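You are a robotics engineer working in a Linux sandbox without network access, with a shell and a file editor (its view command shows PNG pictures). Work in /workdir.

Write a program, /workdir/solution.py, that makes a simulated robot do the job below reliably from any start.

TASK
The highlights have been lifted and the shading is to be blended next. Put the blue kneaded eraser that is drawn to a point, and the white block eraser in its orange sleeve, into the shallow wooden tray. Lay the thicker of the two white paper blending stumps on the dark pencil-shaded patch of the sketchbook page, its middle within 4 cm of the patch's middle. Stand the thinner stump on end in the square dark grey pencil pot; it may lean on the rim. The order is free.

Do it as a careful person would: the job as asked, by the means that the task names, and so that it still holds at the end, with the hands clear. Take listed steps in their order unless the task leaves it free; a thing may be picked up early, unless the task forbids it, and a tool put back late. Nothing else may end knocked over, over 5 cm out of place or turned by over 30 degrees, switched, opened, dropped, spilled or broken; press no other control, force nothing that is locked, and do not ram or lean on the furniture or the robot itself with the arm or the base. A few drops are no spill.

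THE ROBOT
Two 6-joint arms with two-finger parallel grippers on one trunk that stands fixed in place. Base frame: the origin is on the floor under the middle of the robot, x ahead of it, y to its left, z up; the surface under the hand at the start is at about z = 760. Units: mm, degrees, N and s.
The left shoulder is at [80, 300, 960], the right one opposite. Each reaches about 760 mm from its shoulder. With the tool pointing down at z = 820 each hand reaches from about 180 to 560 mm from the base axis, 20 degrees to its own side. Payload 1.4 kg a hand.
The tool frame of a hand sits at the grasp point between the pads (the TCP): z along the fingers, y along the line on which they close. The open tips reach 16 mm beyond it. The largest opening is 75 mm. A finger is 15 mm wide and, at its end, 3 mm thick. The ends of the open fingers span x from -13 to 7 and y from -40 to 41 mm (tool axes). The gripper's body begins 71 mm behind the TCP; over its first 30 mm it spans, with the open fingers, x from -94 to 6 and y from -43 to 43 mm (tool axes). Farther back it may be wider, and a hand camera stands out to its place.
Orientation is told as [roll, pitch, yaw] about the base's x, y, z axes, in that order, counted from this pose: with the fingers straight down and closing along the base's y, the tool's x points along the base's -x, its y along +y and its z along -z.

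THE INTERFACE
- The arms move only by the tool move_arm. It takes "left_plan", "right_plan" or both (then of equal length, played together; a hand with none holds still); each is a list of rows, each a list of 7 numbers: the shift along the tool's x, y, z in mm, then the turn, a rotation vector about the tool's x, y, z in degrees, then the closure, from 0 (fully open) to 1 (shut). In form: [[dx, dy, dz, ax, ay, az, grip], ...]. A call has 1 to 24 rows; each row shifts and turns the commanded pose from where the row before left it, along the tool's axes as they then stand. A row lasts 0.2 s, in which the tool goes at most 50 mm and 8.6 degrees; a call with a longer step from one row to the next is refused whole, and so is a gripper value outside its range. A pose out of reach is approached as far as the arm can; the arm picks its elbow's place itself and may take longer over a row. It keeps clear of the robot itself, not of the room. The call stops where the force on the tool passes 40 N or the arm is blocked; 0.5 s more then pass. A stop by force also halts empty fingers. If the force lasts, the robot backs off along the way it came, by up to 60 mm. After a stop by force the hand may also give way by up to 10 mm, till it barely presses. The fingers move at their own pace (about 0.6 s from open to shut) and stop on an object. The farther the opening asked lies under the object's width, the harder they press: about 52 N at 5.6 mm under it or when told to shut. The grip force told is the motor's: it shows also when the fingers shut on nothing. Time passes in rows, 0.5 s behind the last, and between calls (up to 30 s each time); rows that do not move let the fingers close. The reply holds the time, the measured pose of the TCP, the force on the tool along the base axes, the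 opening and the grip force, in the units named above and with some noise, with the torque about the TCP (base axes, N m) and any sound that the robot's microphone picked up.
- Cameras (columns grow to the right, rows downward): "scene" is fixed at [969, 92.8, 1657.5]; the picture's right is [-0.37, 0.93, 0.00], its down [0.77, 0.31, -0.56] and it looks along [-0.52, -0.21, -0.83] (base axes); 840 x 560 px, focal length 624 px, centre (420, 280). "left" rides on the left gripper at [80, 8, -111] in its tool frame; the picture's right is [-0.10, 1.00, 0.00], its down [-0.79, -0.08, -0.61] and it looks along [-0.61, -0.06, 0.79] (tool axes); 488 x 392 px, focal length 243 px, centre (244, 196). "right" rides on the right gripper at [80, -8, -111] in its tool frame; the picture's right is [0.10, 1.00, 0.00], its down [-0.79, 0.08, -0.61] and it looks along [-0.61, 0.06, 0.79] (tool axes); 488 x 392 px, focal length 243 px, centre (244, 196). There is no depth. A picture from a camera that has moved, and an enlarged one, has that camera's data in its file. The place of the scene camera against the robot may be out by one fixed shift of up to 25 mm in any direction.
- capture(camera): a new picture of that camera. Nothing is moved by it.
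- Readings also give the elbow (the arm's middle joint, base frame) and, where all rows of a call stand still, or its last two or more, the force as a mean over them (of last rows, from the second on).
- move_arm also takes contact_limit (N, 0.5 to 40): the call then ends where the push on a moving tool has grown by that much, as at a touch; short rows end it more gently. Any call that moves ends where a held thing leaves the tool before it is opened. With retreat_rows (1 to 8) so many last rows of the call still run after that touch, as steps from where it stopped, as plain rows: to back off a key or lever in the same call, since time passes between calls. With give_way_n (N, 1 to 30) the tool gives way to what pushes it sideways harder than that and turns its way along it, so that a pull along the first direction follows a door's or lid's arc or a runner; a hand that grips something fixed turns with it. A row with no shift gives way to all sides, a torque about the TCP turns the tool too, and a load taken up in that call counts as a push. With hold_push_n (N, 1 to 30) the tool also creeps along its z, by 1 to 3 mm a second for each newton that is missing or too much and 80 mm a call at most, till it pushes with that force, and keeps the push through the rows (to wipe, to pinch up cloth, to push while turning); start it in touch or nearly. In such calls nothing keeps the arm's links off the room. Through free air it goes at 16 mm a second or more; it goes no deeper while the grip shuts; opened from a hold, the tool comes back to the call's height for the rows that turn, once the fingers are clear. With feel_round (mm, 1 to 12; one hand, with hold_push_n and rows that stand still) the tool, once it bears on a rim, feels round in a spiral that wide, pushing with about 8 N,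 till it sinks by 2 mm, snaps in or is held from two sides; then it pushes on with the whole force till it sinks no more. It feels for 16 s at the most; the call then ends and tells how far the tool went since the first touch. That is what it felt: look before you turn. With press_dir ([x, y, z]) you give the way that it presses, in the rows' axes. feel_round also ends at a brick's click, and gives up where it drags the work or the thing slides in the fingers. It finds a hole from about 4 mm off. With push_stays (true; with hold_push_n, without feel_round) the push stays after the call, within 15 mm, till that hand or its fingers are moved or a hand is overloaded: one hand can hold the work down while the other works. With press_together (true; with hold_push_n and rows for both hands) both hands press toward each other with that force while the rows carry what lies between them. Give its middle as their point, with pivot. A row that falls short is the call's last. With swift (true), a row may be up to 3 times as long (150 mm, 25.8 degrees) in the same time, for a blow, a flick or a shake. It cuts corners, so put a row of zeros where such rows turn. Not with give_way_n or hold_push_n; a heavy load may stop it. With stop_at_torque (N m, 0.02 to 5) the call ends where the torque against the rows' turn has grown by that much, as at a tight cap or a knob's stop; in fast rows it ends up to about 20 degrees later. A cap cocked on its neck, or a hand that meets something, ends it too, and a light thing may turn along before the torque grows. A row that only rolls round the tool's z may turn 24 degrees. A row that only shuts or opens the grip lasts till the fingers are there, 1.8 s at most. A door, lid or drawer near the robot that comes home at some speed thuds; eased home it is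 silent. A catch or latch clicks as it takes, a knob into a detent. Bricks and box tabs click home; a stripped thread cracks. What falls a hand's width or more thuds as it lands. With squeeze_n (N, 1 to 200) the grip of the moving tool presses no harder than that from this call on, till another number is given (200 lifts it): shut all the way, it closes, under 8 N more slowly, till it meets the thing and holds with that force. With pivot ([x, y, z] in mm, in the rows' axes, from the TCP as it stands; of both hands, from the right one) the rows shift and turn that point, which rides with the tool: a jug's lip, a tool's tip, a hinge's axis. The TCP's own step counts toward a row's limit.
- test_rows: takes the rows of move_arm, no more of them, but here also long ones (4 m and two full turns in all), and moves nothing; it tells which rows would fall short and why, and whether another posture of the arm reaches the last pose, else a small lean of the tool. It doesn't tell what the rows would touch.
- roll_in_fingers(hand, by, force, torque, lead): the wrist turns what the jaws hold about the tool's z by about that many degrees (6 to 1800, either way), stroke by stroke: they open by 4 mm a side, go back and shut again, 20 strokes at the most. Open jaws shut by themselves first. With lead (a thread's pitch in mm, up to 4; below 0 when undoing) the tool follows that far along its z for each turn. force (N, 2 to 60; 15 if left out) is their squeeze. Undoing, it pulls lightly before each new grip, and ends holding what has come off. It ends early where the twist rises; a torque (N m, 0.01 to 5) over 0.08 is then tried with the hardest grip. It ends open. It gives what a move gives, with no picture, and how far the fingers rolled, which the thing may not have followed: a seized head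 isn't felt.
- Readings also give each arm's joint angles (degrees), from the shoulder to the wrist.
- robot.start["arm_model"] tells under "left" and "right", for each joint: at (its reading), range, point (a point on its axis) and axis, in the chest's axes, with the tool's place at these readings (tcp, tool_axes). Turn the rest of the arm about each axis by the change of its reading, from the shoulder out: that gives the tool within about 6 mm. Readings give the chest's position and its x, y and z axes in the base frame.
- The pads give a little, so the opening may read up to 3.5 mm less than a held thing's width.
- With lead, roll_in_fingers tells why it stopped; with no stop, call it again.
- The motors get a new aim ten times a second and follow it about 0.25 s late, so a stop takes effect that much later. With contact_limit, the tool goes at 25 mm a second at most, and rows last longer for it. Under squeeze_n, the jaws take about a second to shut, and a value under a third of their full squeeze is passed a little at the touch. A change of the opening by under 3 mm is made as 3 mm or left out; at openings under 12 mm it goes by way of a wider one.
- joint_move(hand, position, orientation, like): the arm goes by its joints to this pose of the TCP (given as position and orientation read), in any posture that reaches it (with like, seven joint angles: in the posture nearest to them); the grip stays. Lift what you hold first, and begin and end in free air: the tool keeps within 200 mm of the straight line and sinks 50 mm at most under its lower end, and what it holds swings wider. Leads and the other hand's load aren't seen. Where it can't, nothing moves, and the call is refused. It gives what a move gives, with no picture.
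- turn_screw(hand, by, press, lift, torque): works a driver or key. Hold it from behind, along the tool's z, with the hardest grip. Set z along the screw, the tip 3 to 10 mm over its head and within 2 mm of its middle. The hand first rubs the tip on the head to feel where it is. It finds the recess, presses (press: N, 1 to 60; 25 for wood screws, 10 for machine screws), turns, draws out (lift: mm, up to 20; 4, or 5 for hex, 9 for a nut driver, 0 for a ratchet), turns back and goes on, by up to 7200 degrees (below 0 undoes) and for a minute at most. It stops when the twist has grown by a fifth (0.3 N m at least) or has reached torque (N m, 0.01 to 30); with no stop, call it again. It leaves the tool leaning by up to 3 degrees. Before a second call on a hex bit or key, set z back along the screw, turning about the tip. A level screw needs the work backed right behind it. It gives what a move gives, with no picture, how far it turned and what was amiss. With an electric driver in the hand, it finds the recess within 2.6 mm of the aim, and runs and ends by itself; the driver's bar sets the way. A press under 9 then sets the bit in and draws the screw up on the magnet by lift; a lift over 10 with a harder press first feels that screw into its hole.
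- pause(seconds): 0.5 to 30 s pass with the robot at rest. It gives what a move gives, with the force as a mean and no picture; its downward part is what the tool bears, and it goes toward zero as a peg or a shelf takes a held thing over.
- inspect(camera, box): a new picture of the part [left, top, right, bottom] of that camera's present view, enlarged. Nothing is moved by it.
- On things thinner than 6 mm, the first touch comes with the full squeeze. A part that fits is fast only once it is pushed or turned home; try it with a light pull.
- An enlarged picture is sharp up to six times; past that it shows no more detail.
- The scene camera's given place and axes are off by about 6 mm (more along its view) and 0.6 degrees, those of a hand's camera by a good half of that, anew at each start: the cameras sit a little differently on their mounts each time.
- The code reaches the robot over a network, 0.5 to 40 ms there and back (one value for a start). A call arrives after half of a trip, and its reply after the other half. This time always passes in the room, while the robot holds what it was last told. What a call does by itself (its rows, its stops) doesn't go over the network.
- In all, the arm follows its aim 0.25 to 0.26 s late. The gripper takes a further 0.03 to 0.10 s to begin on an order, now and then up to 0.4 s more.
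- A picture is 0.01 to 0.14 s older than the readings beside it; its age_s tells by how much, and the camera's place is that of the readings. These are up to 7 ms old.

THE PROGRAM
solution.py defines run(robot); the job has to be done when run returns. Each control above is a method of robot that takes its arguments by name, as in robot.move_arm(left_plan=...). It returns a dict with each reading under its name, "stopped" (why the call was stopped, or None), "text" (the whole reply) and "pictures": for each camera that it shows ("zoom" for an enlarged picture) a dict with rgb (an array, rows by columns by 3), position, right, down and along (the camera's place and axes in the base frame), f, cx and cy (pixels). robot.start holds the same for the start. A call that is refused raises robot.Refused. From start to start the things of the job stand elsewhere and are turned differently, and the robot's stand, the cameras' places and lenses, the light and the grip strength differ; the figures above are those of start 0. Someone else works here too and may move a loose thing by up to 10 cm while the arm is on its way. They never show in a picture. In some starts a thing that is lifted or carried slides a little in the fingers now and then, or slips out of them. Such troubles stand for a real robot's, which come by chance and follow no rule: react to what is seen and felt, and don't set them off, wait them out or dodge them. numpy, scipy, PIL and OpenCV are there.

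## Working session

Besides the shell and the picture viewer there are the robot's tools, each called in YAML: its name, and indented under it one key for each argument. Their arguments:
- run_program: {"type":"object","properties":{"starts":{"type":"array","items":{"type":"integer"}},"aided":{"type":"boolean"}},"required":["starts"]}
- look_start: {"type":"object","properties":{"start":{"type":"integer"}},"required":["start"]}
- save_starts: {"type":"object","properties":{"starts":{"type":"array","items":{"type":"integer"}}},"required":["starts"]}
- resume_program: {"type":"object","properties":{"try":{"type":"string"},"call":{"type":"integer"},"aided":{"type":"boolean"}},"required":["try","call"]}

Start 0 reads:
clock: 0.0
left_position: [397.7, 302.5, 886.2]
left_orientation: [0.4, -0.2, -0.1]
left_force: [-0.1, 0.5, 0.5]
left_moment: [0.01, -0.02, 0.01]
left_finger_gap: 75.0
left_grip_force: 0.1
left_joint angles: [-0.2, 26.7, 0.0, 93.1, 60.1, 90.4, -0.3]
left_elbow: [198.0, 299.9, 1196.1]
right_position: [398.7, -302.9, 884.7]
right_orientation: [-0.4, -0.5, 0.0]
right_force: [-0.8, -0.5, 0.9]
right_moment: [0.01, -0.03, -0.01]
right_finger_gap: 75.0
right_grip_force: 0.0
right_joint angles: [-0.3, 26.7, 0.0, 93.3, 59.5, 90.4, -0.3]
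right_elbow: [199.0, -301.1, 1196.0]
chest position: [0.1, -0.0, 960.2]
chest axes: [[1.0, 0.0, 0.0], [0.0, 1.0, 0.0], [0.0, 0.0, 1.0]]
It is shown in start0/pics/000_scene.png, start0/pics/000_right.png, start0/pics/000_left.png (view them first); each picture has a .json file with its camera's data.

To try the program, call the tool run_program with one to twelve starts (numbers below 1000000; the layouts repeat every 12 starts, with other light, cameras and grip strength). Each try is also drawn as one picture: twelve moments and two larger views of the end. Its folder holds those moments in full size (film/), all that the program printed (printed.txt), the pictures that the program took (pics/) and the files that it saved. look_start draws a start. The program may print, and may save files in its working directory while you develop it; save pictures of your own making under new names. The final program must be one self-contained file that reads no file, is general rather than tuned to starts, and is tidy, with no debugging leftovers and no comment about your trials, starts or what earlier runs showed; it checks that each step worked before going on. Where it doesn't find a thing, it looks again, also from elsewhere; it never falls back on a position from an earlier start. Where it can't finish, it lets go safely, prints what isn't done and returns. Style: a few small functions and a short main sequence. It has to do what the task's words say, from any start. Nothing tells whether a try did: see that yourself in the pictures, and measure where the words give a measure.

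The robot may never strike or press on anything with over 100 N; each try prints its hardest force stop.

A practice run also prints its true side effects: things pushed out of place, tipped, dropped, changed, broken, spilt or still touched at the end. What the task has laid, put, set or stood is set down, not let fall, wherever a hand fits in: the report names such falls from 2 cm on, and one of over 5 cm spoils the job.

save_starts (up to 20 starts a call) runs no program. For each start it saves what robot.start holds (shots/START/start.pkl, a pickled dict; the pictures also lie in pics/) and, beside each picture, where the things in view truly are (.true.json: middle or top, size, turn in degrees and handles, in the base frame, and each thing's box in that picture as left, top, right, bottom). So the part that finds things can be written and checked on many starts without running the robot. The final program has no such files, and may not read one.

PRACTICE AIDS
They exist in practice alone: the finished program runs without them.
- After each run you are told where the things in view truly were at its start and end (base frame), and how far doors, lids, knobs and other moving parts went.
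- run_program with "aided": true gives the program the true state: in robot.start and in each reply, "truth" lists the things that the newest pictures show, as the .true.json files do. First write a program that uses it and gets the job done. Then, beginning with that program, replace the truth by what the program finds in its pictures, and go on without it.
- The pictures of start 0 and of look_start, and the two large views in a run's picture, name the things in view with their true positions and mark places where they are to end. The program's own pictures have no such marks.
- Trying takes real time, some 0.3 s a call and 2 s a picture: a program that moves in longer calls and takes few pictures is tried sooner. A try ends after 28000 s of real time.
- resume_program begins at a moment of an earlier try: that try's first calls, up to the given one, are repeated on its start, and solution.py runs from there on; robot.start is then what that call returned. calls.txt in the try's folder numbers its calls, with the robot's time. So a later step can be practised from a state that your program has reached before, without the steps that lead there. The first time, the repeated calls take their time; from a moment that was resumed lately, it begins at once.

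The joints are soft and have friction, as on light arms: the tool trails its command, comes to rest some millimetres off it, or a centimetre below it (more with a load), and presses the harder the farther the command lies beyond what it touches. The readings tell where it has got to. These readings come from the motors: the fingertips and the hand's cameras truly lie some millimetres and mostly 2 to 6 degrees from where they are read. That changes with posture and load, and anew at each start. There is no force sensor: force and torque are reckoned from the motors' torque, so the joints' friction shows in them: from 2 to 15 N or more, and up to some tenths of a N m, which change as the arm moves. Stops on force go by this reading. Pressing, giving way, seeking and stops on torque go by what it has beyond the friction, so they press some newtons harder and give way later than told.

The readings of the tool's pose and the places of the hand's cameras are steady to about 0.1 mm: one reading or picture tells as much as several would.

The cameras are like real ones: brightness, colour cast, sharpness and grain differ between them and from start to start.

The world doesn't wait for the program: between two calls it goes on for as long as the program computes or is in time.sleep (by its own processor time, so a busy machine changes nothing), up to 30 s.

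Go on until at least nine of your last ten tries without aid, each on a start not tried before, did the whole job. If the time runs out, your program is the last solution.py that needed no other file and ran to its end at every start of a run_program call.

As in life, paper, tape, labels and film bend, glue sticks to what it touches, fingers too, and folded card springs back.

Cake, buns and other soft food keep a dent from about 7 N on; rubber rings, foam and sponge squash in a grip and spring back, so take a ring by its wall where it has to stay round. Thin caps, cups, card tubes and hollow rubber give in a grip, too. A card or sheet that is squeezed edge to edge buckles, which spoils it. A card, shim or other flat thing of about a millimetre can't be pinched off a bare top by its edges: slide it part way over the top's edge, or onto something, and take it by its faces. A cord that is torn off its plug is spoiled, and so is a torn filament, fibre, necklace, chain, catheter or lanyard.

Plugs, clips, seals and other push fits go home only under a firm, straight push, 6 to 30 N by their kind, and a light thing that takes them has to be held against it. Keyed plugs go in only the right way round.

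```bash
cd /workdir; ls -laR . | head -50; cat start0/pics/*.json; nproc; free -g; python3 -c "import numpy, scipy, cv2, PIL; print(numpy.__version__, scipy.__version__, cv2.__version__, PIL.__version__)"; python3 --version
```

```text
.:
total 16
drwxr-xr-x  4 agent agent 4096 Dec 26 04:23 .
drwxr-xr-x 22 root  root  4096 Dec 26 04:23 ..
drwxr-xr-x  2 agent agent 4096 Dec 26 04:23 pics
drwxr-xr-x  3 agent agent 4096 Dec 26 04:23 start0

./pics:
total 8
drwxr-xr-x 2 agent agent 4096 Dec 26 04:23 .
drwxr-xr-x 4 agent agent 4096 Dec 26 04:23 ..

./start0:
total 12
drwxr-xr-x 3 agent agent 4096 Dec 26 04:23 .
drwxr-xr-x 4 agent agent 4096 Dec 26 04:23 ..
drwxr-xr-x 2 agent agent 4096 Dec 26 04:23 pics

./start0/pics:
total 1340
drwxr-xr-x 2 agent agent   4096 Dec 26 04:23 .
drwxr-xr-x 3 agent agent   4096 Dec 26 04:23 ..
-rw-r--r-- 1 agent agent    196 Jan  1  1970 000_left.json
-rw-r--r-- 1 agent agent 255452 Jan  1  1970 000_left.png
-rw-r--r-- 1 agent agent    196 Jan  1  1970 000_right.json
-rw-r--r-- 1 agent agent 317779 Jan  1  1970 000_right.png
-rw-r--r-- 1 agent agent    195 Jan  1  1970 000_scene.json
-rw-r--r-- 1 agent agent 772031 Jan  1  1970 000_scene.png
{"position": [317.0, 309.5, 995.9], "right": [0.0979, 0.9952, 0.0069], "down": [0.7842, -0.0815, 0.6151], "along": [0.6127, -0.0548, -0.7885], "f": 243.4, "cx": 244.0, "cy": 196.0, "age_s": 0.108}{"position": [317.5, -311.3, 995.4], "right": [-0.0982, 0.9951, -0.0075], "down": [0.781, 0.0818, 0.6191], "along": [0.6168, 0.0549, -0.7853], "f": 243.4, "cx": 244.0, "cy": 196.0, "age_s": 0.104}{"position": [969.0, 92.8, 1657.5], "right": [-0.3736, 0.9276, 0.0], "down": [0.7669, 0.3088, -0.5625], "along": [-0.5218, -0.2101, -0.8268], "f": 623.8, "cx": 420.0, "cy": 280.0, "age_s": 0.086}2
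               total        used        free      shared  buff/cache   available
Mem:               3           0           3           0           0           3
Swap:              0           0           0
2.3.5 1.16.1 4.12.0 12.3.0
Python 3.13.15
```

View /workdir/start0/pics/000_scene.png

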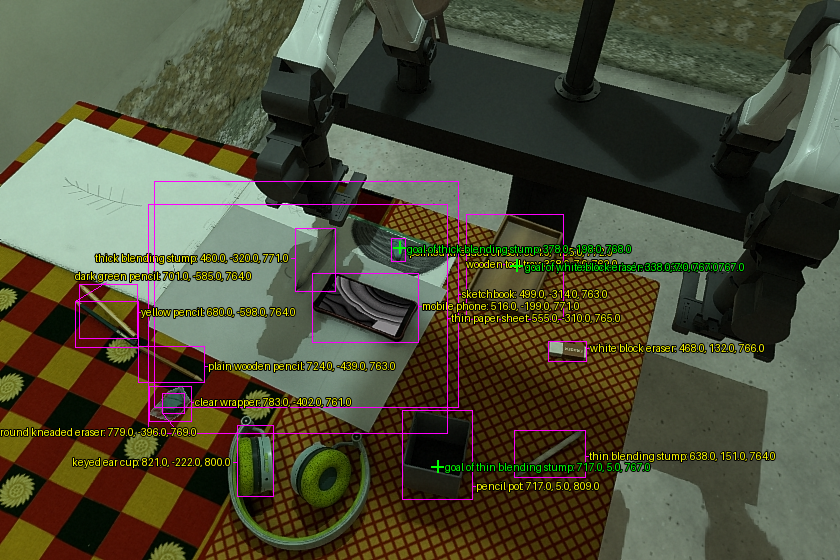

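View /workdir/start0/pics/000_right.png

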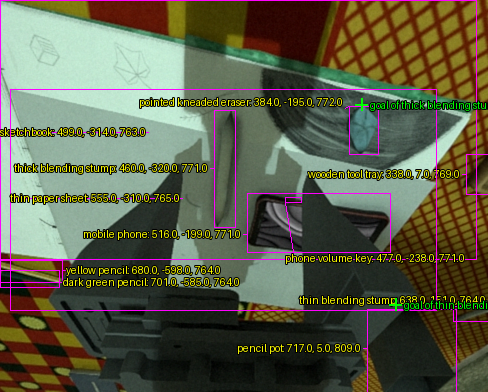

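View /workdir/start0/pics/000_left.png

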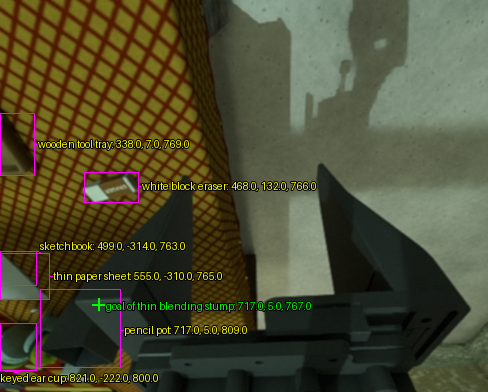

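save_starts:
  starts: [0,1,2,3,4,5,6,7,8,9,10,11,12,13,14,15,16,17,18,19]

```text
shots/0: start.pkl, pics/000_scene.true.json, pics/000_right.true.json, pics/000_left.true.json
shots/1: start.pkl, pics/000_scene.true.json, pics/000_right.true.json, pics/000_left.true.json
shots/2: start.pkl, pics/000_scene.true.json, pics/000_right.true.json, pics/000_left.true.json
shots/3: start.pkl, pics/000_scene.true.json, pics/000_right.true.json, pics/000_left.true.json
shots/4: start.pkl, pics/000_scene.true.json, pics/000_right.true.json, pics/000_left.true.json
shots/5: start.pkl, pics/000_scene.true.json, pics/000_right.true.json, pics/000_left.true.json
shots/6: start.pkl, pics/000_scene.true.json, pics/000_right.true.json, pics/000_left.true.json
shots/7: start.pkl, pics/000_scene.true.json, pics/000_right.true.json, pics/000_left.true.json
shots/8: start.pkl, pics/000_scene.true.json, pics/000_right.true.json, pics/000_left.true.json
shots/9: start.pkl, pics/000_scene.true.json, pics/000_right.true.json, pics/000_left.true.json
shots/10: start.pkl, pics/000_scene.true.json, pics/000_right.true.json, pics/000_left.true.json
shots/11: start.pkl, pics/000_scene.true.json, pics/000_right.true.json, pics/000_left.true.json
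shots/12: start.pkl, pics/000_scene.true.json, pics/000_right.true.json, pics/000_left.true.json
shots/13: start.pkl, pics/000_scene.true.json, pics/000_right.true.json, pics/000_left.true.json
shots/14: start.pkl, pics/000_scene.true.json, pics/000_right.true.json, pics/000_left.true.json
shots/15: start.pkl, pics/000_scene.true.json, pics/000_right.true.json, pics/000_left.true.json
shots/16: start.pkl, pics/000_scene.true.json, pics/000_right.true.json, pics/000_left.true.json
shots/17: start.pkl, pics/000_scene.true.json, pics/000_right.true.json, pics/000_left.true.json
shots/18: start.pkl, pics/000_scene.true.json, pics/000_right.true.json, pics/000_left.true.json
shots/19: start.pkl, pics/000_scene.true.json, pics/000_right.true.json, pics/000_left.true.json
```

```bash
cd /workdir; ls shots/0 shots/0/pics; python3 -c "
import json,pickle
d=json.load(open('shots/0/pics/000_scene.true.json'))
print(json.dumps(d)[:6000])
s=pickle.load(open('shots/0/start.pkl','rb'))
for k,v in s.items():
    if k=='pictures':
        for c,p in v.items(): print(c,{a:(b if a!='rgb' else b.shape) for a,b in p.items()})
    else: print(k,':',v)
"
```

```text
shots/0:
pics
start.pkl

shots/0/pics:
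000_left.json
000_left.png
000_left.true.json
000_right.json
000_right.png
000_right.true.json
000_scene.json
000_scene.png
000_scene.true.json
{"time_s": 0.0, "things": [{"name": "pointed kneaded eraser", "centre": [384.0, -195.0, 772.0], "corners": [[377.0, -209.0, 774.0], [409.0, -186.0, 771.0], [403.0, -183.0, 771.0], [366.0, -203.0, 771.0]], "top_z": 782.0, "box": [391, 238, 405, 261]}, {"name": "wooden tool tray", "centre": [338.0, 7.0, 769.0], "size": [190.0, 110.0, 18.0], "yaw": -3.0, "tilt": 0, "foot_top_z": [760.0, 778.0], "box": [466, 214, 563, 319]}, {"name": "white block eraser", "centre": [468.0, 132.0, 766.0], "size": [58.0, 22.0, 13.0], "yaw": -78.0, "tilt": 0, "foot_top_z": [760.0, 773.0], "box": [548, 341, 586, 361]}, {"name": "thick blending stump", "centre": [460.0, -320.0, 771.0], "size": [145.0, 12.0, 12.0], "yaw": -180.0, "tilt": 0, "foot_top_z": [765.0, 777.0], "box": [295, 228, 335, 291]}, {"name": "sketchbook", "centre": [499.0, -314.0, 763.0], "size": [322.0, 430.0, 5.0], "yaw": 179.0, "tilt": 0, "foot_top_z": [760.0, 765.0], "box": [154, 181, 458, 407]}, {"name": "thin blending stump", "centre": [638.0, 151.0, 764.0], "size": [130.0, 8.0, 8.0], "yaw": -36.0, "tilt": 0, "foot_top_z": [760.0, 768.0], "box": [514, 430, 585, 477]}, {"name": "pencil pot", "centre": [717.0, 5.0, 809.0], "size": [78.0, 78.0, 98.0], "yaw": 10.0, "tilt": 0, "foot_top_z": [760.0, 858.0], "box": [402, 410, 472, 499]}, {"name": "phone volume key", "centre": [477.0, -238.0, 771.0], "handles": [[475.0, -238.0, 771.0]], "moves": "slides", "axis": [1.0, -0.02, 0.0], "now": -0.0, "shut_open": [0.0, 1.0]}, {"name": "mobile phone", "centre": [516.0, -199.0, 771.0], "size": [79.0, 162.0, 12.0], "yaw": 179.0, "tilt": 0, "foot_top_z": [765.0, 777.0], "box": [312, 273, 418, 342]}, {"name":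 "thin paper sheet", "centre": [555.0, -310.0, 765.0], "corners": [[680.0, -514.0, 765.0], [709.0, -104.0, 764.0], [432.0, -85.0, 765.0], [401.0, -522.0, 765.0]], "top_z": 765.0, "own_corners": [[709.0, -104.0, 764.0], [432.0, -85.0, 765.0], [401.0, -522.0, 765.0], [680.0, -514.0, 765.0]], "lies_open": 1.0, "box": [148, 204, 447, 433]}, {"name": "plain wooden pencil", "centre": [724.0, -439.0, 763.0], "size": [131.0, 7.0, 6.0], "yaw": 85.0, "tilt": 0, "foot_top_z": [760.0, 766.0], "box": [138, 346, 204, 382]}, {"name": "round kneaded eraser", "centre": [779.0, -396.0, 769.0], "corners": [[787.0, -409.0, 764.0], [789.0, -386.0, 767.0], [770.0, -383.0, 770.0], [769.0, -406.0, 772.0]], "top_z": 779.0, "box": [162, 393, 184, 413]}, {"name": "clear wrapper", "centre": [783.0, -402.0, 761.0], "corners": [[806.0, -423.0, 762.0], [802.0, -386.0, 760.0], [764.0, -377.0, 760.0], [748.0, -404.0, 761.0]], "top_z": 762.0, "own_corners": [[802.0, -386.0, 760.0], [764.0, -377.0, 760.0], [765.0, -419.0, 761.0], [806.0, -423.0, 762.0]], "lies_open": 1.0, "box": [149, 386, 191, 421]}, {"name": "yellow pencil", "centre": [680.0, -598.0, 764.0], "size": [160.0, 8.0, 7.0], "yaw": -108.0, "tilt": 0, "foot_top_z": [760.0, 767.0], "box": [79, 284, 137, 338]}, {"name": "dark green pencil", "centre": [701.0, -585.0, 764.0], "size": [150.0, 8.0, 7.0], "yaw": -102.0, "tilt": 0, "foot_top_z": [760.0, 767.0], "box": [75, 301, 138, 347]}, {"name": "keyed ear cup", "centre": [821.0, -222.0, 800.0], "handles": [[811.0, -208.0, 834.0]], "moves": "turns", "axis": [0.0, 0.0, 1.0], "pivot": [772.0, -263.0, 807.0], "now": 0.0, "shut_open": [0.0, 95.0], "box": [237, 425, 273, 496]}]}
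stopped : None
text : clock: 0.0
left_position: [397.7, 302.5, 886.2]
left_orientation: [0.4, -0.2, -0.1]
left_force: [-0.1, 0.5, 0.5]
left_moment: [0.01, -0.02, 0.01]
left_finger_gap: 75.0
left_grip_force: 0.1
left_joint angles: [-0.2, 26.7, 0.0, 93.1, 60.1, 90.4, -0.3]
left_elbow: [198.0, 299.9, 1196.1]
right_position: [398.7, -302.9, 884.7]
right_orientation: [-0.4, -0.5, 0.0]
right_force: [-0.8, -0.5, 0.9]
right_moment: [0.01, -0.03, -0.01]
right_finger_gap: 75.0
right_grip_force: 0.0
right_joint angles: [-0.3, 26.7, 0.0, 93.3, 59.5, 90.4, -0.3]
right_elbow: [199.0, -301.1, 1196.0]
chest position: [0.1, -0.0, 960.2]
chest axes: [[1.0, 0.0, 0.0], [0.0, 1.0, 0.0], [0.0, 0.0, 1.0]]
clock : 0.0
left_position : [397.7, 302.5, 886.2]
left_orientation : [0.4, -0.2, -0.1]
left_force : [-0.1, 0.5, 0.5]
left_moment : [0.01, -0.02, 0.01]
left_finger_gap : 75.0
left_grip_force : 0.1
left_joint angles : [-0.2, 26.7, 0.0, 93.1, 60.1, 90.4, -0.3]
left_elbow : [198.0, 299.9, 1196.1]
right_position : [398.7, -302.9, 884.7]
right_orientation : [-0.4, -0.5, 0.0]
right_force : [-0.8, -0.5, 0.9]
right_moment : [0.01, -0.03, -0.01]
right_finger_gap : 75.0
right_grip_force : 0.0
right_joint angles : [-0.3, 26.7, 0.0, 93.3, 59.5, 90.4, -0.3]
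right_elbow : [199.0, -301.1, 1196.0]
chest position : [0.1, -0.0, 960.2]
chest axes : [[1.0, 0.0, 0.0], [0.0, 1.0, 0.0], [0.0, 0.0, 1.0]]
scene {'position': array([ 969. ,   92.8, 1657.5]), 'right': array([-0.3736,  0.9276,  0.    ]), 'down': array([ 0.7669,  0.3088, -0.5625]), 'along': array([-0.5218, -0.2101, -0.8268]), 'f': 623.8, 'cx': 420.0, 'cy': 280.0, 'age_s': 0.086, 'rgb': (560, 840, 3)}
right {'position': array([ 317.5, -311.3,  995.4]), 'right': array([-0.0982,  0.9951, -0.0075]), 'down': array([0.781 , 0.0818, 0.6191]), 'along': array([ 0.6168,  0.0549, -0.7853]), 'f': 243.4, 'cx': 244.0, 'cy': 196.0, 'age_s': 0.104, 'rgb': (392, 488, 3)}
left {'position': array([317. , 309.5, 995.9]), 'right': array([0.0979, 0.9952, 0.0069]), 'down': array([ 0.7842, -0.0815,  0.6151]), 'along': array([ 0.6127, -0.0548, -0.7885]), 'f': 243.4, 'cx': 244.0, 'cy': 196.0, 'age_s': 0.108, 'rgb': (392, 488, 3)}
arm_model : {'left': {'at': [-0.21, 26.65, 0.0, 93.11, 60.07, 90.39, -0.3], 'range': [[-148.0, 173.0], [-88.0, 118.0], [0.0, 0.0], [2.0, 175.0], [-88.0, 88.0], [2.0, 178.0], [-118.0, 118.0]], 'point': [[60.0, 300.0, -40.9], [80.0, 300.0, 0.0], [80.0, 300.0, 0.0], [198.4, 300.5, 235.9], [440.9, 301.4, 166.4], [480.6, 301.6, 92.5], [441.2, 301.7, 57.1]], 'axis': [[0.0, 0.0, -1.0], [-0.0037, 1.0, 0.0], [0.0, 0.0, 0.0], [-0.0037, 1.0, 0.0], [-0.0037, 1.0, 0.0], [1.0, 0.0037, 0.0029], [-0.0029, -0.0068, 1.0]], 'slides': [False, False, False, False, False, False, False], 'tcp': [397.6, 302.6, -74.0], 'tool_axes': [[-1.0, 0.0015, -0.0029], [0.0015, 1.0, 0.0068], [0.0029, 0.0068, -1.0]]}, 'right': {'at': [-0.27, 26.68, 0.0, 93.33, 59.54, 90.37, -0.25], 'range': [[-148.0, 173.0], [-88.0, 118.0], [0.0, 0.0], [2.0, 175.0], [-88.0, 88.0], [2.0, 178.0], [-118.0, 118.0]], 'point': [[60.0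, -300.0, -40.9], [80.0, -300.1, 0.0], [80.0, -300.1, 0.0], [198.5, -300.6, 235.9], [440.7, -301.8, 165.3], [480.8, -302.0, 91.7], [441.6, -302.0, 56.1]], 'axis': [[0.0, 0.0, 1.0], [0.0047, 1.0, 0.0], [0.0, 0.0, 0.0], [0.0047, 1.0, 0.0], [0.0047, 1.0, 0.0], [-1.0, 0.0047, -0.008], [0.008, -0.0065, -0.9999]], 'slides': [False, False, False, False, False, False, False], 'tcp': [398.6, -302.9, -75.3], 'tool_axes': [[-1.0, 0.0002, -0.008], [0.0003, 1.0, -0.0065], [0.008, -0.0065, -0.9999]]}}
```

```bash
cd /workdir; mkdir -p v; python3 -c "
import pickle,numpy as np
from PIL import Image
for g in range(5):
    W=Image.new('RGB',(1680,1120))
    for i in range(4):
        s=pickle.load(open(f'shots/{g*4+i}/start.pkl','rb'))
        W.paste(Image.fromarray(s['pictures']['scene']['rgb']),(840*(i%2),560*(i//2)))
    W.save(f'v/sc{g}.png')
"
```

```text
(no output)
```

View /workdir/v/sc0.png

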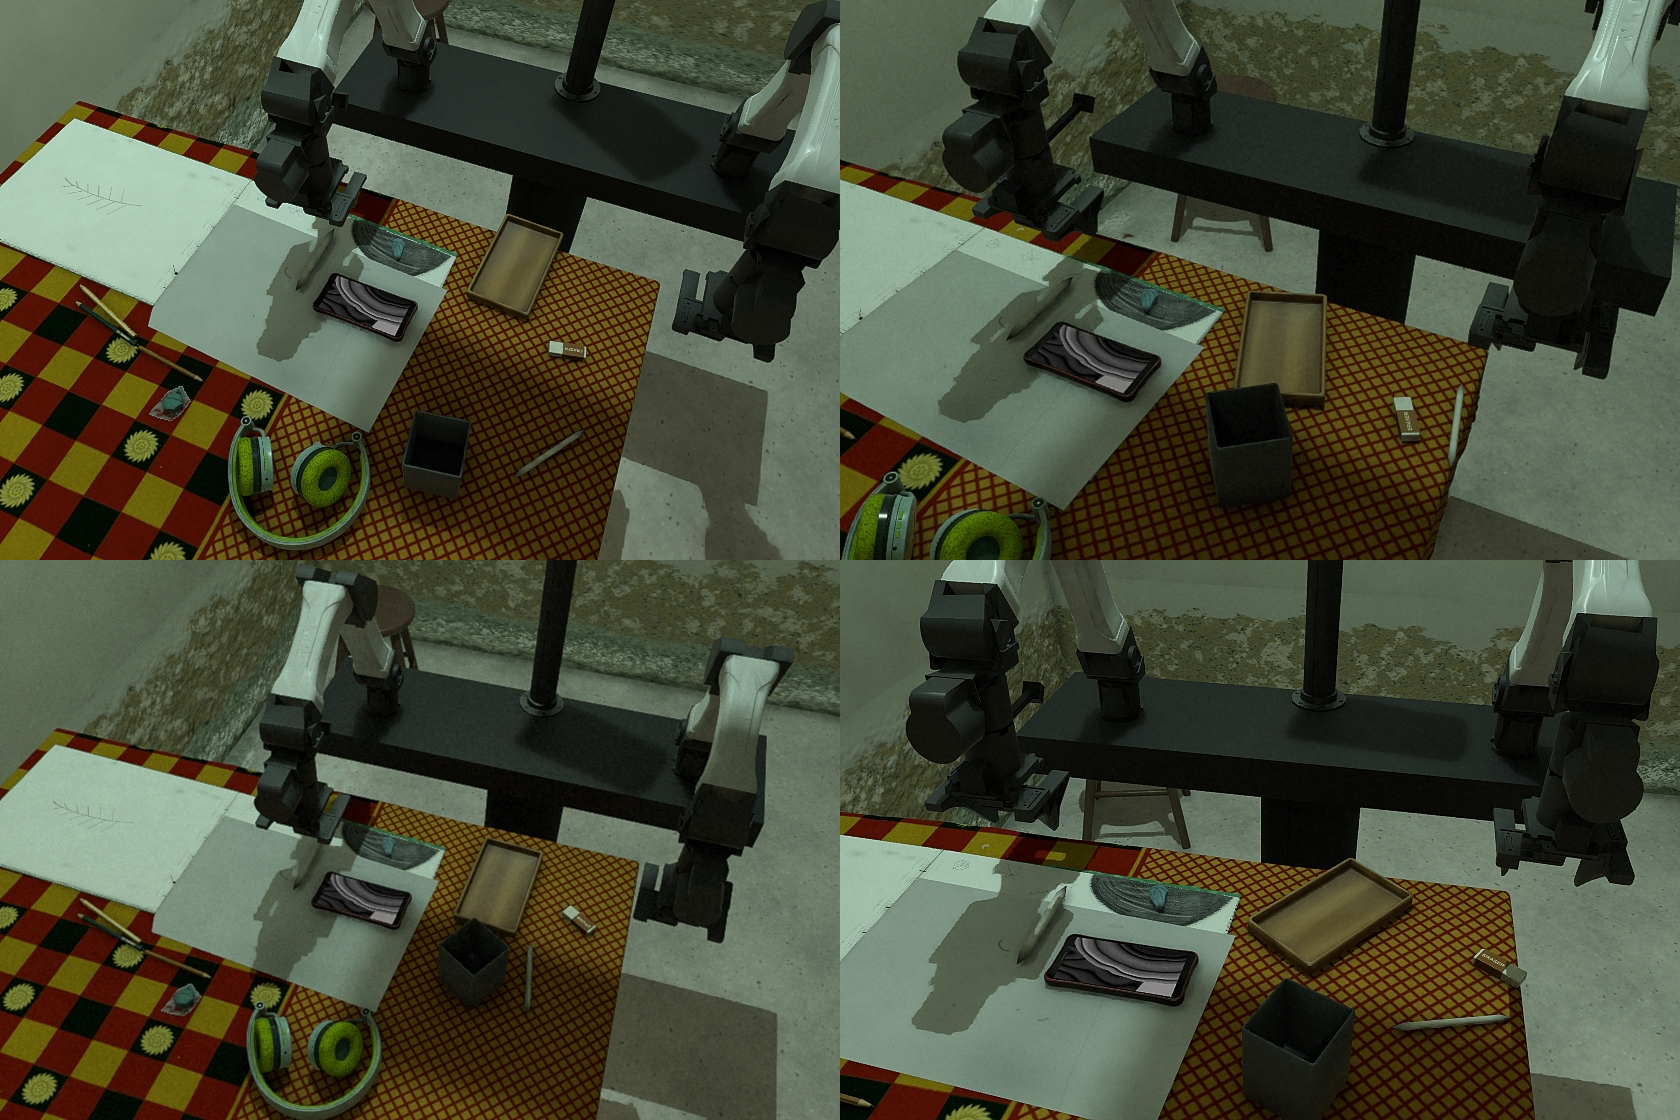

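View /workdir/v/sc1.png

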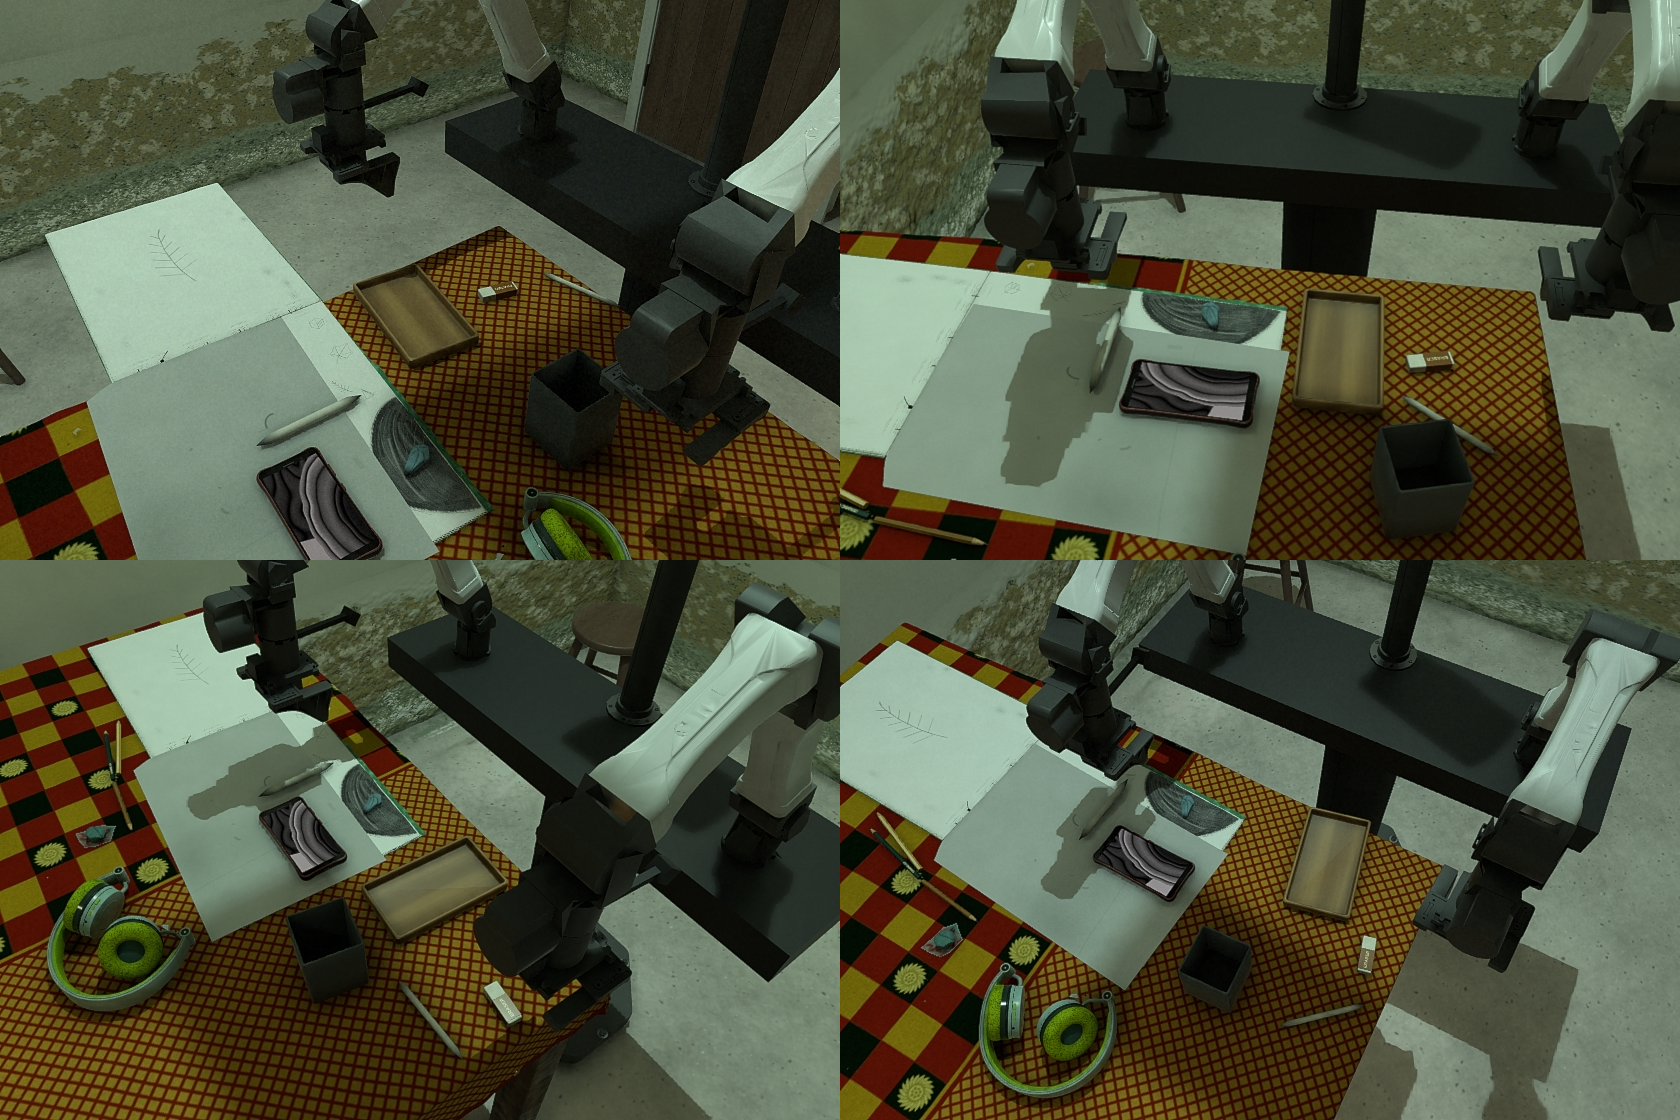

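View /workdir/v/sc2.png

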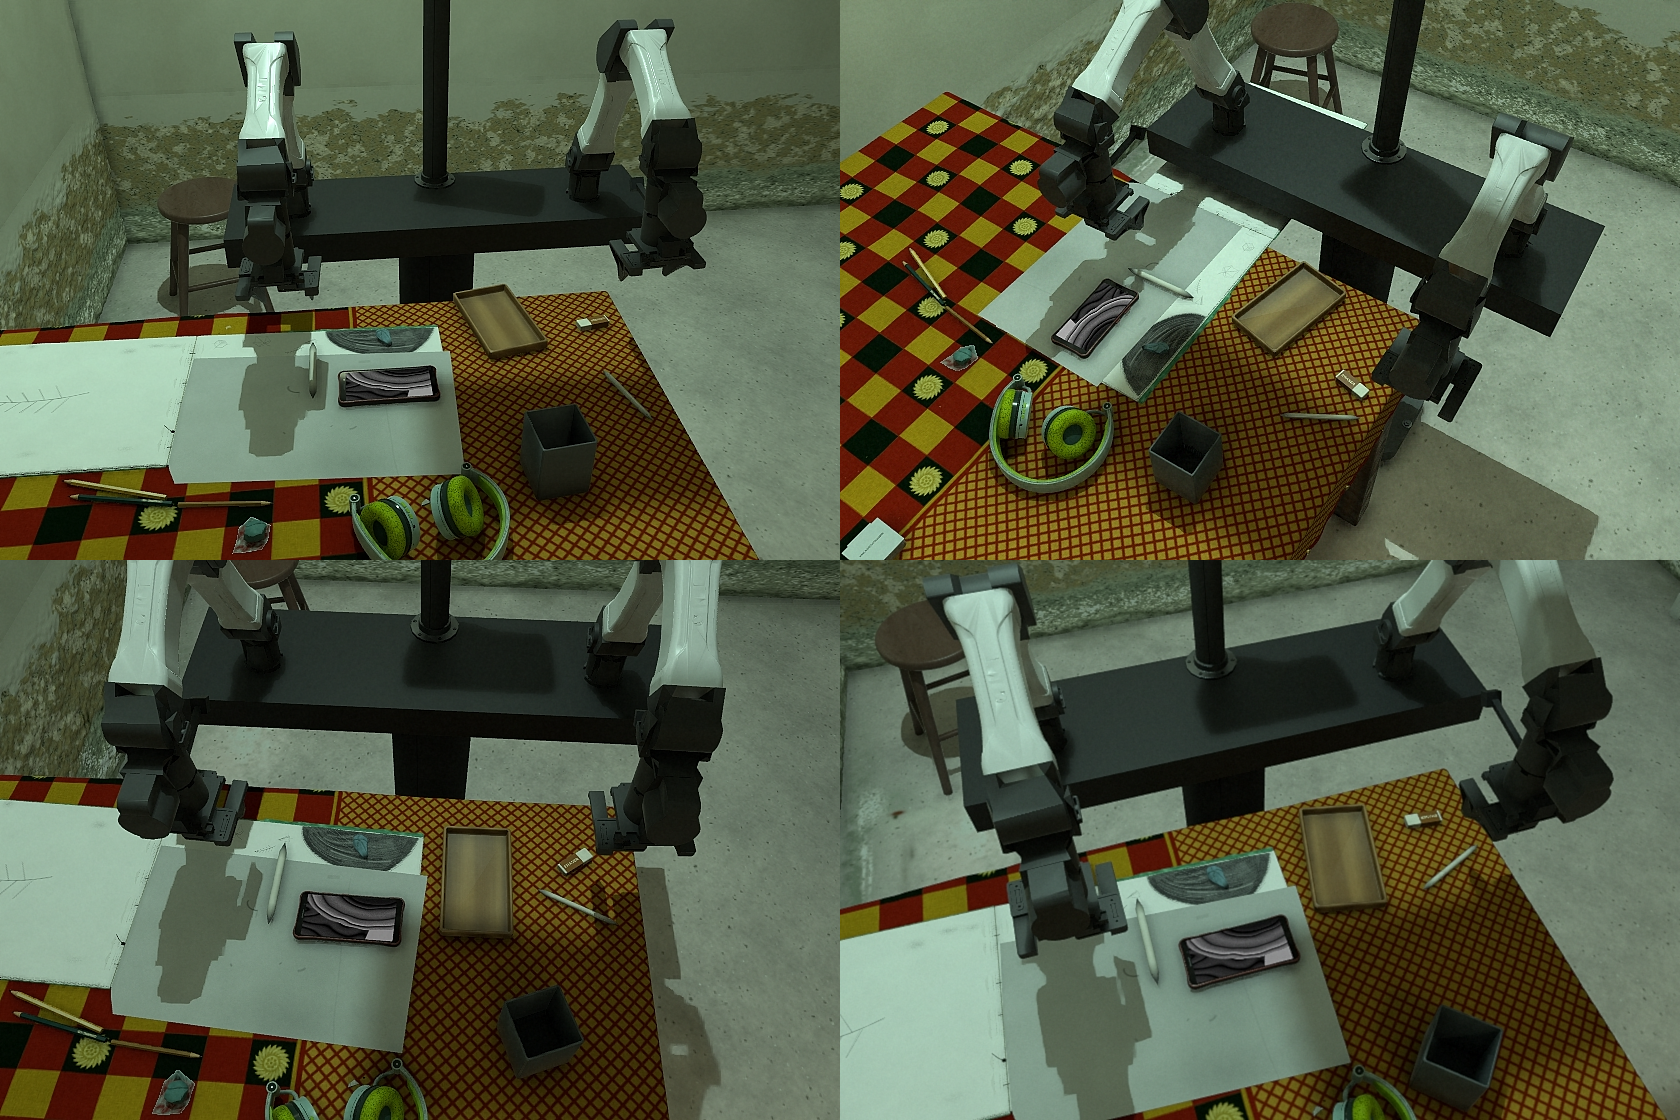

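View /workdir/v/sc3.png

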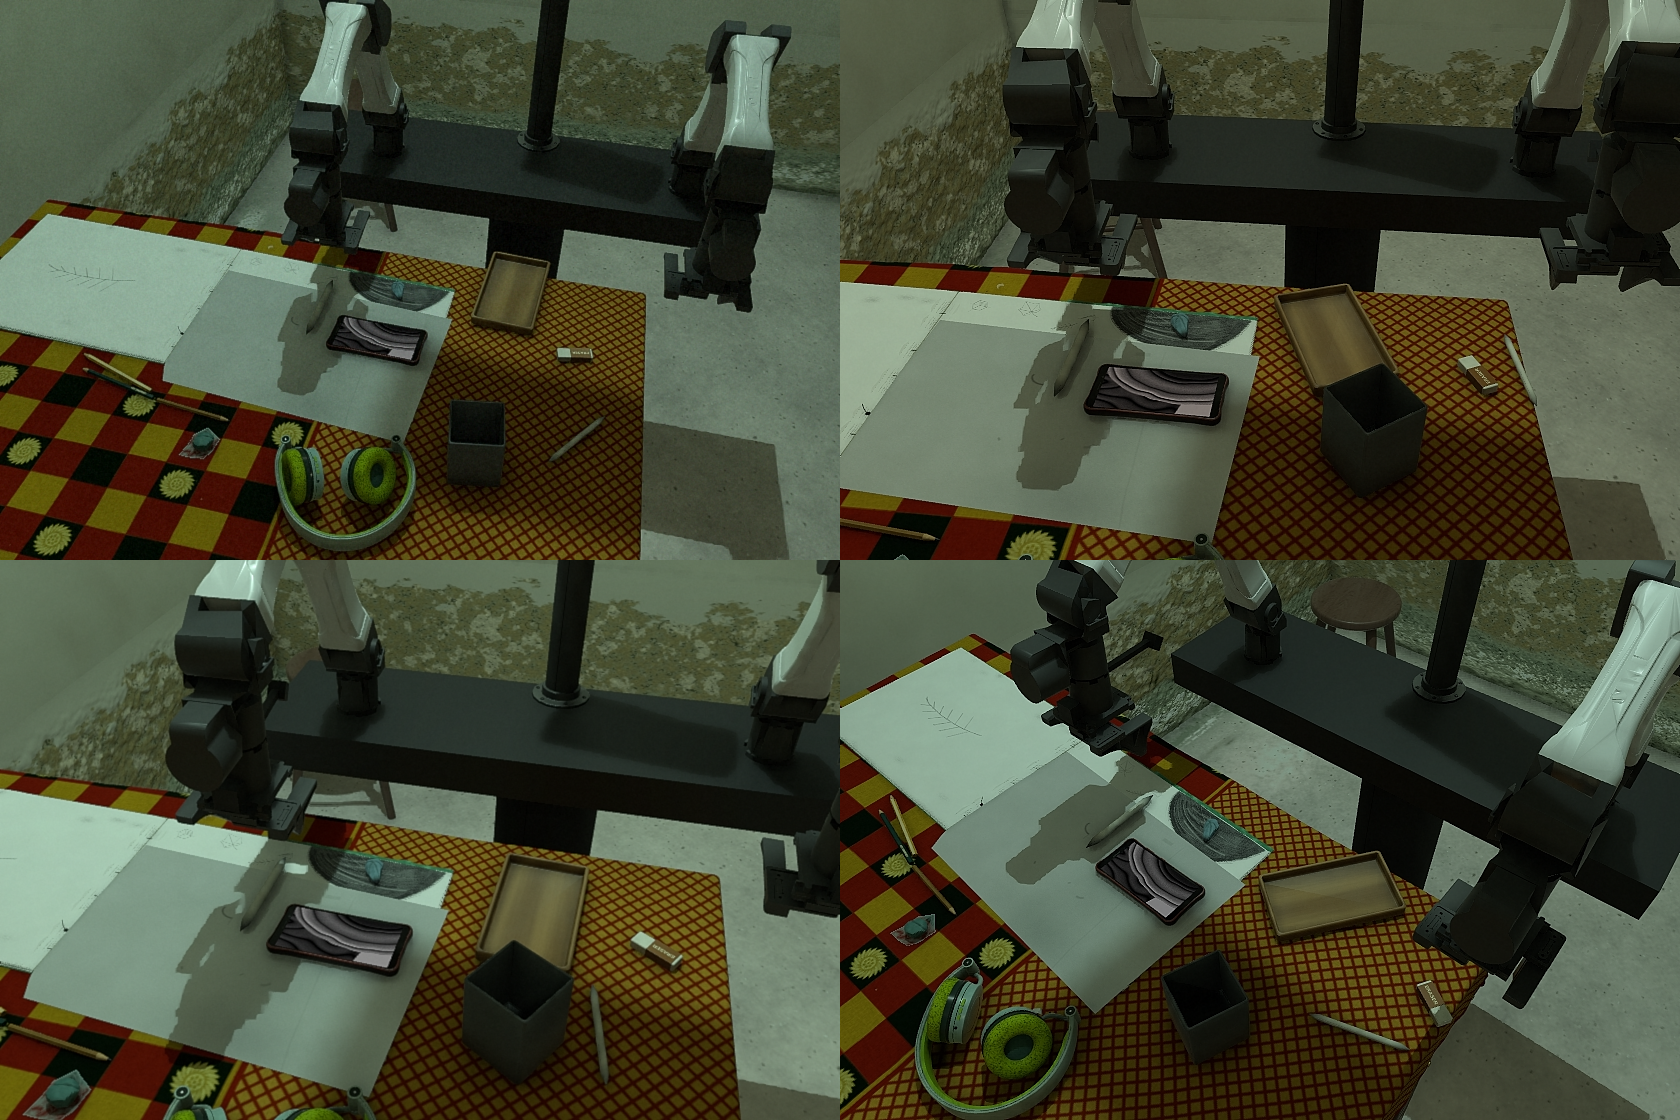

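```bash
cd /workdir; cat > truth.py <<'E'
import json,pickle,sys
def truth(s):
    T={}
    for c in ('left','right','scene'):
        try: d=json.load(open(f'shots/{s}/pics/000_{c}.true.json'))
        except FileNotFoundError: continue
        for t in d['things']: T[t['name']]=t
    return T
if __name__=='__main__':
  for s in map(int,sys.argv[1:]):
    T=truth(s); st=pickle.load(open(f'shots/{s}/start.pkl','rb'))
    o=f'{s:3d} '
    for n,a in (('pointed kneaded eraser','kn'),('wooden tool tray','tray'),('white block eraser','blk'),('thick blending stump','thick'),('thin blending stump','thin'),('pencil pot','pot'),('sketchbook','book'),('mobile phone','ph')):
        t=T.get(n)
        o+=f"{a}:"+(','.join(str(int(x)) for x in t['centre'])+(f"/{int(t['yaw'])}" if 'yaw' in t else '') if t else '-')+' '
    p=st['pictures']['scene']
    print(o); print('     cam',p['position'],p['f'],'L',st['left_position'],'R',st['right_position'],st['chest position'], [ (n,T[n]['size']) for n in ('wooden tool tray','white block eraser','thick blending stump','thin blending stump','pencil pot') if n in T] if s<3 else '')
E
python3 truth.py $(seq 0 19)
```

```text
  0 kn:384,-195,772 tray:338,7,769/-3 blk:468,132,766/-78 thick:460,-320,771/-180 thin:638,151,764/-36 pot:717,5,809/10 book:499,-314,763/179 ph:516,-199,771/179 
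     cam [ 969.    92.8 1657.5] 623.8 L [397.7, 302.5, 886.2] R [398.7, -302.9, 884.7] [0.1, -0.0, 960.2] [('wooden tool tray', [190.0, 110.0, 18.0]), ('white block eraser', [58.0, 22.0, 13.0]), ('thick blending stump', [145.0, 12.0, 12.0]), ('thin blending stump', [130.0, 8.0, 8.0]), ('pencil pot', [78.0, 78.0, 98.0])]
  1 kn:384,-195,772 tray:387,6,769/-160 blk:440,185,766/-153 thick:460,-320,771/-180 thin:420,240,764/8 pot:584,50,809/125 book:499,-314,763/179 ph:516,-199,771/179 
     cam [1037.1  273.  1457.4] 769.3 L [394.4, 302.1, 889.9] R [397.2, -301.5, 883.4] [-0.1, -0.1, 960.1] [('wooden tool tray', [190.0, 110.0, 18.0]), ('white block eraser', [58.0, 22.0, 13.0]), ('thick blending stump', [145.0, 12.0, 12.0]), ('thin blending stump', [130.0, 8.0, 8.0]), ('pencil pot', [78.0, 78.0, 98.0])]
  2 kn:334,-195,772 tray:361,20,769/177 blk:393,166,766/-122 thick:410,-320,771/-180 thin:525,109,764/10 pot:557,22,809/-121 book:449,-314,763/179 ph:466,-199,771/179 
     cam [1198.2  132.7 1842.5] 769.3 L [399.9, 300.5, 885.3] R [398.2, -299.6, 884.4] [0.1, -0.1, 959.9] [('wooden tool tray', [190.0, 110.0, 18.0]), ('white block eraser', [58.0, 22.0, 13.0]), ('thick blending stump', [145.0, 12.0, 12.0]), ('thin blending stump', [130.0, 8.0, 8.0]), ('pencil pot', [78.0, 78.0, 98.0])]
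  3 kn:384,-145,772 tray:370,74,769/-37 blk:428,275,766/58 thick:460,-270,771/-180 thin:519,221,764/-73 pot:628,69,809/-22 book:499,-264,763/179 ph:516,-149,771/179 
     cam [1131.7  105.8 1404.4] 769.3 L [393.2, 300.0, 890.3] R [396.1, -302.3, 884.7] [0.0, 0.1, 960.1] 
  4 kn:613,102,773 tray:462,-117,769/82 blk:330,-84,766/-16 thick:685,-25,771/178 thin:223,-17,764/106 pot:439,175,809/-91 book:724,-20,763/177 ph:745,94,771/177 
     cam [ 954.8  595.2 1501.3] 769.3 L [398.3, 300.6, 885.9] R [398.1, -302.9, 884.7] [0.0, 0.0, 960.1] 
  5 kn:384,-145,772 tray:420,30,769/-180 blk:427,144,766/-76 thick:460,-270,771/180 thin:519,163,764/57 pot:625,118,809/105 book:499,-264,763/179 ph:516,-149,771/179 
     cam [1066.8  -15.2 1526.4] 752.2 L [399.2, 299.7, 884.9] R [400.0, -300.2, 884.9] [0.1, -0.0, 960.0] 
  6 kn:384,-145,772 tray:404,52,769/176 blk:443,251,766/-96 thick:460,-270,771/-180 thin:530,212,764/-88 pot:594,79,809/168 book:499,-264,763/179 ph:516,-149,771/179 
     cam [ 744.4  485.6 1521.3] 628.2 L [396.7, 299.4, 884.7] R [395.7, -302.4, 884.4] [0.3, 0.1, 959.9] 
  7 kn:384,-195,772 tray:365,71,769/13 blk:483,194,766/-166 thick:460,-320,771/-180 thin:599,174,764/132 pot:626,11,809/-176 book:499,-314,763/179 ph:516,-199,771/179 
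     cam [ 827.3  197.3 1689.1] 615.2 L [396.7, 299.3, 884.7] R [394.2, -299.5, 884.3] [-0.1, 0.1, 960.1] 
  8 kn:384,-145,772 tray:355,65,769/11 blk:382,234,766/-79 thick:460,-270,771/-180 thin:572,232,764/-163 pot:724,71,809/-84 book:499,-264,763/179 ph:516,-149,771/179 
     cam [1481.1 -205.  1605.9] 769.3 L [397.1, 303.0, 885.6] R [396.9, -302.9, 884.3] [-0.1, 0.0, 960.0] 
  9 kn:536,-127,772 tray:333,16,769/-13 blk:415,188,766/78 thick:417,-211,771/94 thin:495,172,764/120 pot:688,51,809/-178 book:426,-249,763/93 ph:542,-259,771/93 
     cam [1090.7  439.8 1874.4] 769.3 L [399.3, 302.5, 885.2] R [397.8, -299.1, 884.5] [0.1, -0.1, 959.9] 
 10 kn:384,-95,772 tray:436,92,769/1 blk:392,249,766/127 thick:460,-220,771/-180 thin:471,248,764/66 pot:683,173,809/-69 book:499,-214,763/179 ph:516,-99,771/179 
     cam [ 923.5   41.  1668.6] 653.5 L [393.8, 298.7, 887.8] R [399.6, -300.9, 885.3] [-0.0, 0.0, 960.0] 
 11 kn:334,-95,772 tray:352,100,769/168 blk:322,255,766/-96 thick:410,-220,771/-180 thin:418,259,764/-67 pot:705,109,809/-42 book:449,-214,763/179 ph:466,-99,771/179 
     cam [ 929.7 -200.5 1666.2] 699.7 L [399.2, 299.4, 885.2] R [396.7, -302.3, 884.9] [0.1, 0.0, 960.2] 
 12 kn:384,-195,772 tray:338,7,769/-3 blk:468,132,766/-78 thick:460,-320,771/-180 thin:638,151,764/-36 pot:717,5,809/10 book:499,-314,763/179 ph:516,-199,771/179 
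     cam [1399.2   90.1 1725.8] 769.3 L [397.3, 302.4, 885.7] R [399.1, -302.6, 884.6] [0.0, 0.0, 960.0] 
 13 kn:384,-195,772 tray:387,6,769/-160 blk:440,185,766/-153 thick:460,-320,771/-180 thin:420,240,764/8 pot:584,50,809/125 book:499,-314,763/179 ph:516,-199,771/179 
     cam [1149.9    4.5 1431. ] 769.3 L [394.7, 299.7, 889.4] R [397.6, -300.1, 883.4] [-0.1, -0.0, 959.9] 
 14 kn:334,-195,772 tray:361,20,769/177 blk:393,166,766/-122 thick:410,-320,771/-180 thin:525,109,764/10 pot:557,22,809/-121 book:449,-314,763/179 ph:466,-199,771/179 
     cam [1090.6   60.3 1431.5] 769.3 L [399.7, 299.4, 885.7] R [398.6, -302.8, 884.6] [-0.0, 0.1, 960.0] 
 15 kn:384,-145,772 tray:370,74,769/-37 blk:428,275,766/58 thick:460,-270,771/-180 thin:519,221,764/-73 pot:628,69,809/-22 book:499,-264,763/179 ph:516,-149,771/179 
     cam [ 875.6  372.8 1540.2] 660.9 L [394.0, 300.1, 891.0] R [396.2, -302.6, 884.5] [-0.0, 0.1, 960.0] 
 16 kn:613,102,773 tray:462,-117,769/82 blk:330,-84,766/-16 thick:685,-25,771/178 thin:223,-17,764/106 pot:439,175,809/-91 book:724,-20,763/177 ph:745,94,771/177 
     cam [1046.  -152.5 1701.1] 485.0 L [397.9, 302.4, 885.8] R [398.2, -302.7, 884.8] [0.1, 0.0, 960.0] 
 17 kn:384,-145,772 tray:420,30,769/-180 blk:427,144,766/-76 thick:460,-270,771/180 thin:519,163,764/57 pot:625,118,809/105 book:499,-264,763/179 ph:516,-149,771/179 
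     cam [1063.3  183.5 1469.2] 741.8 L [399.0, 303.5, 884.1] R [399.6, -302.9, 884.4] [-0.1, 0.1, 960.1] 
 18 kn:384,-145,772 tray:404,52,769/176 blk:443,251,766/-96 thick:460,-270,771/-180 thin:530,212,764/-88 pot:594,79,809/168 book:499,-264,763/179 ph:516,-149,771/179 
     cam [1214.3 -138.  1874.8] 769.3 L [396.5, 300.0, 885.5] R [396.3, -300.4, 884.7] [0.0, -0.0, 960.0] 
 19 kn:384,-195,772 tray:365,71,769/13 blk:483,194,766/-166 thick:460,-320,771/-180 thin:599,174,764/132 pot:626,11,809/-176 book:499,-314,763/179 ph:516,-199,771/179 
     cam [ 776.1  457.4 1542. ] 597.4 L [397.0, 300.0, 885.4] R [393.9, -302.6, 884.8] [0.2, -0.0, 960.0] 
```

look_start:
  start: 4

```text
clock: 0.0
left_position: [398.3, 300.6, 885.9]
left_orientation: [-0.4, -0.3, -0.1]
left_force: [-0.7, 0.4, 0.9]
left_moment: [-0.04, -0.02, -0.02]
left_finger_gap: 75.1
left_grip_force: 0.0
left_joint angles: [-0.3, 26.7, 0.0, 93.1, 60.0, 89.6, -0.3]
left_elbow: [198.9, 300.9, 1196.3]
right_position: [398.1, -302.9, 884.7]
right_orientation: [-0.4, -0.3, 0.0]
right_force: [-0.8, 0.1, 0.0]
right_moment: [-0.02, -0.03, -0.02]
right_finger_gap: 75.1
right_grip_force: 0.1
right_joint angles: [-0.3, 26.7, 0.0, 93.3, 59.7, 90.4, -0.3]
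right_elbow: [198.9, -301.0, 1196.0]
chest position: [0.0, 0.0, 960.1]
chest axes: [[1.0, 0.0, 0.0], [0.0, 1.0, 0.0], [0.0, 0.0, 1.0]]
pictures: runs/002_start4/pics/000_scene.png, runs/002_start4/pics/000_right.png, runs/002_start4/pics/000_left.png
```

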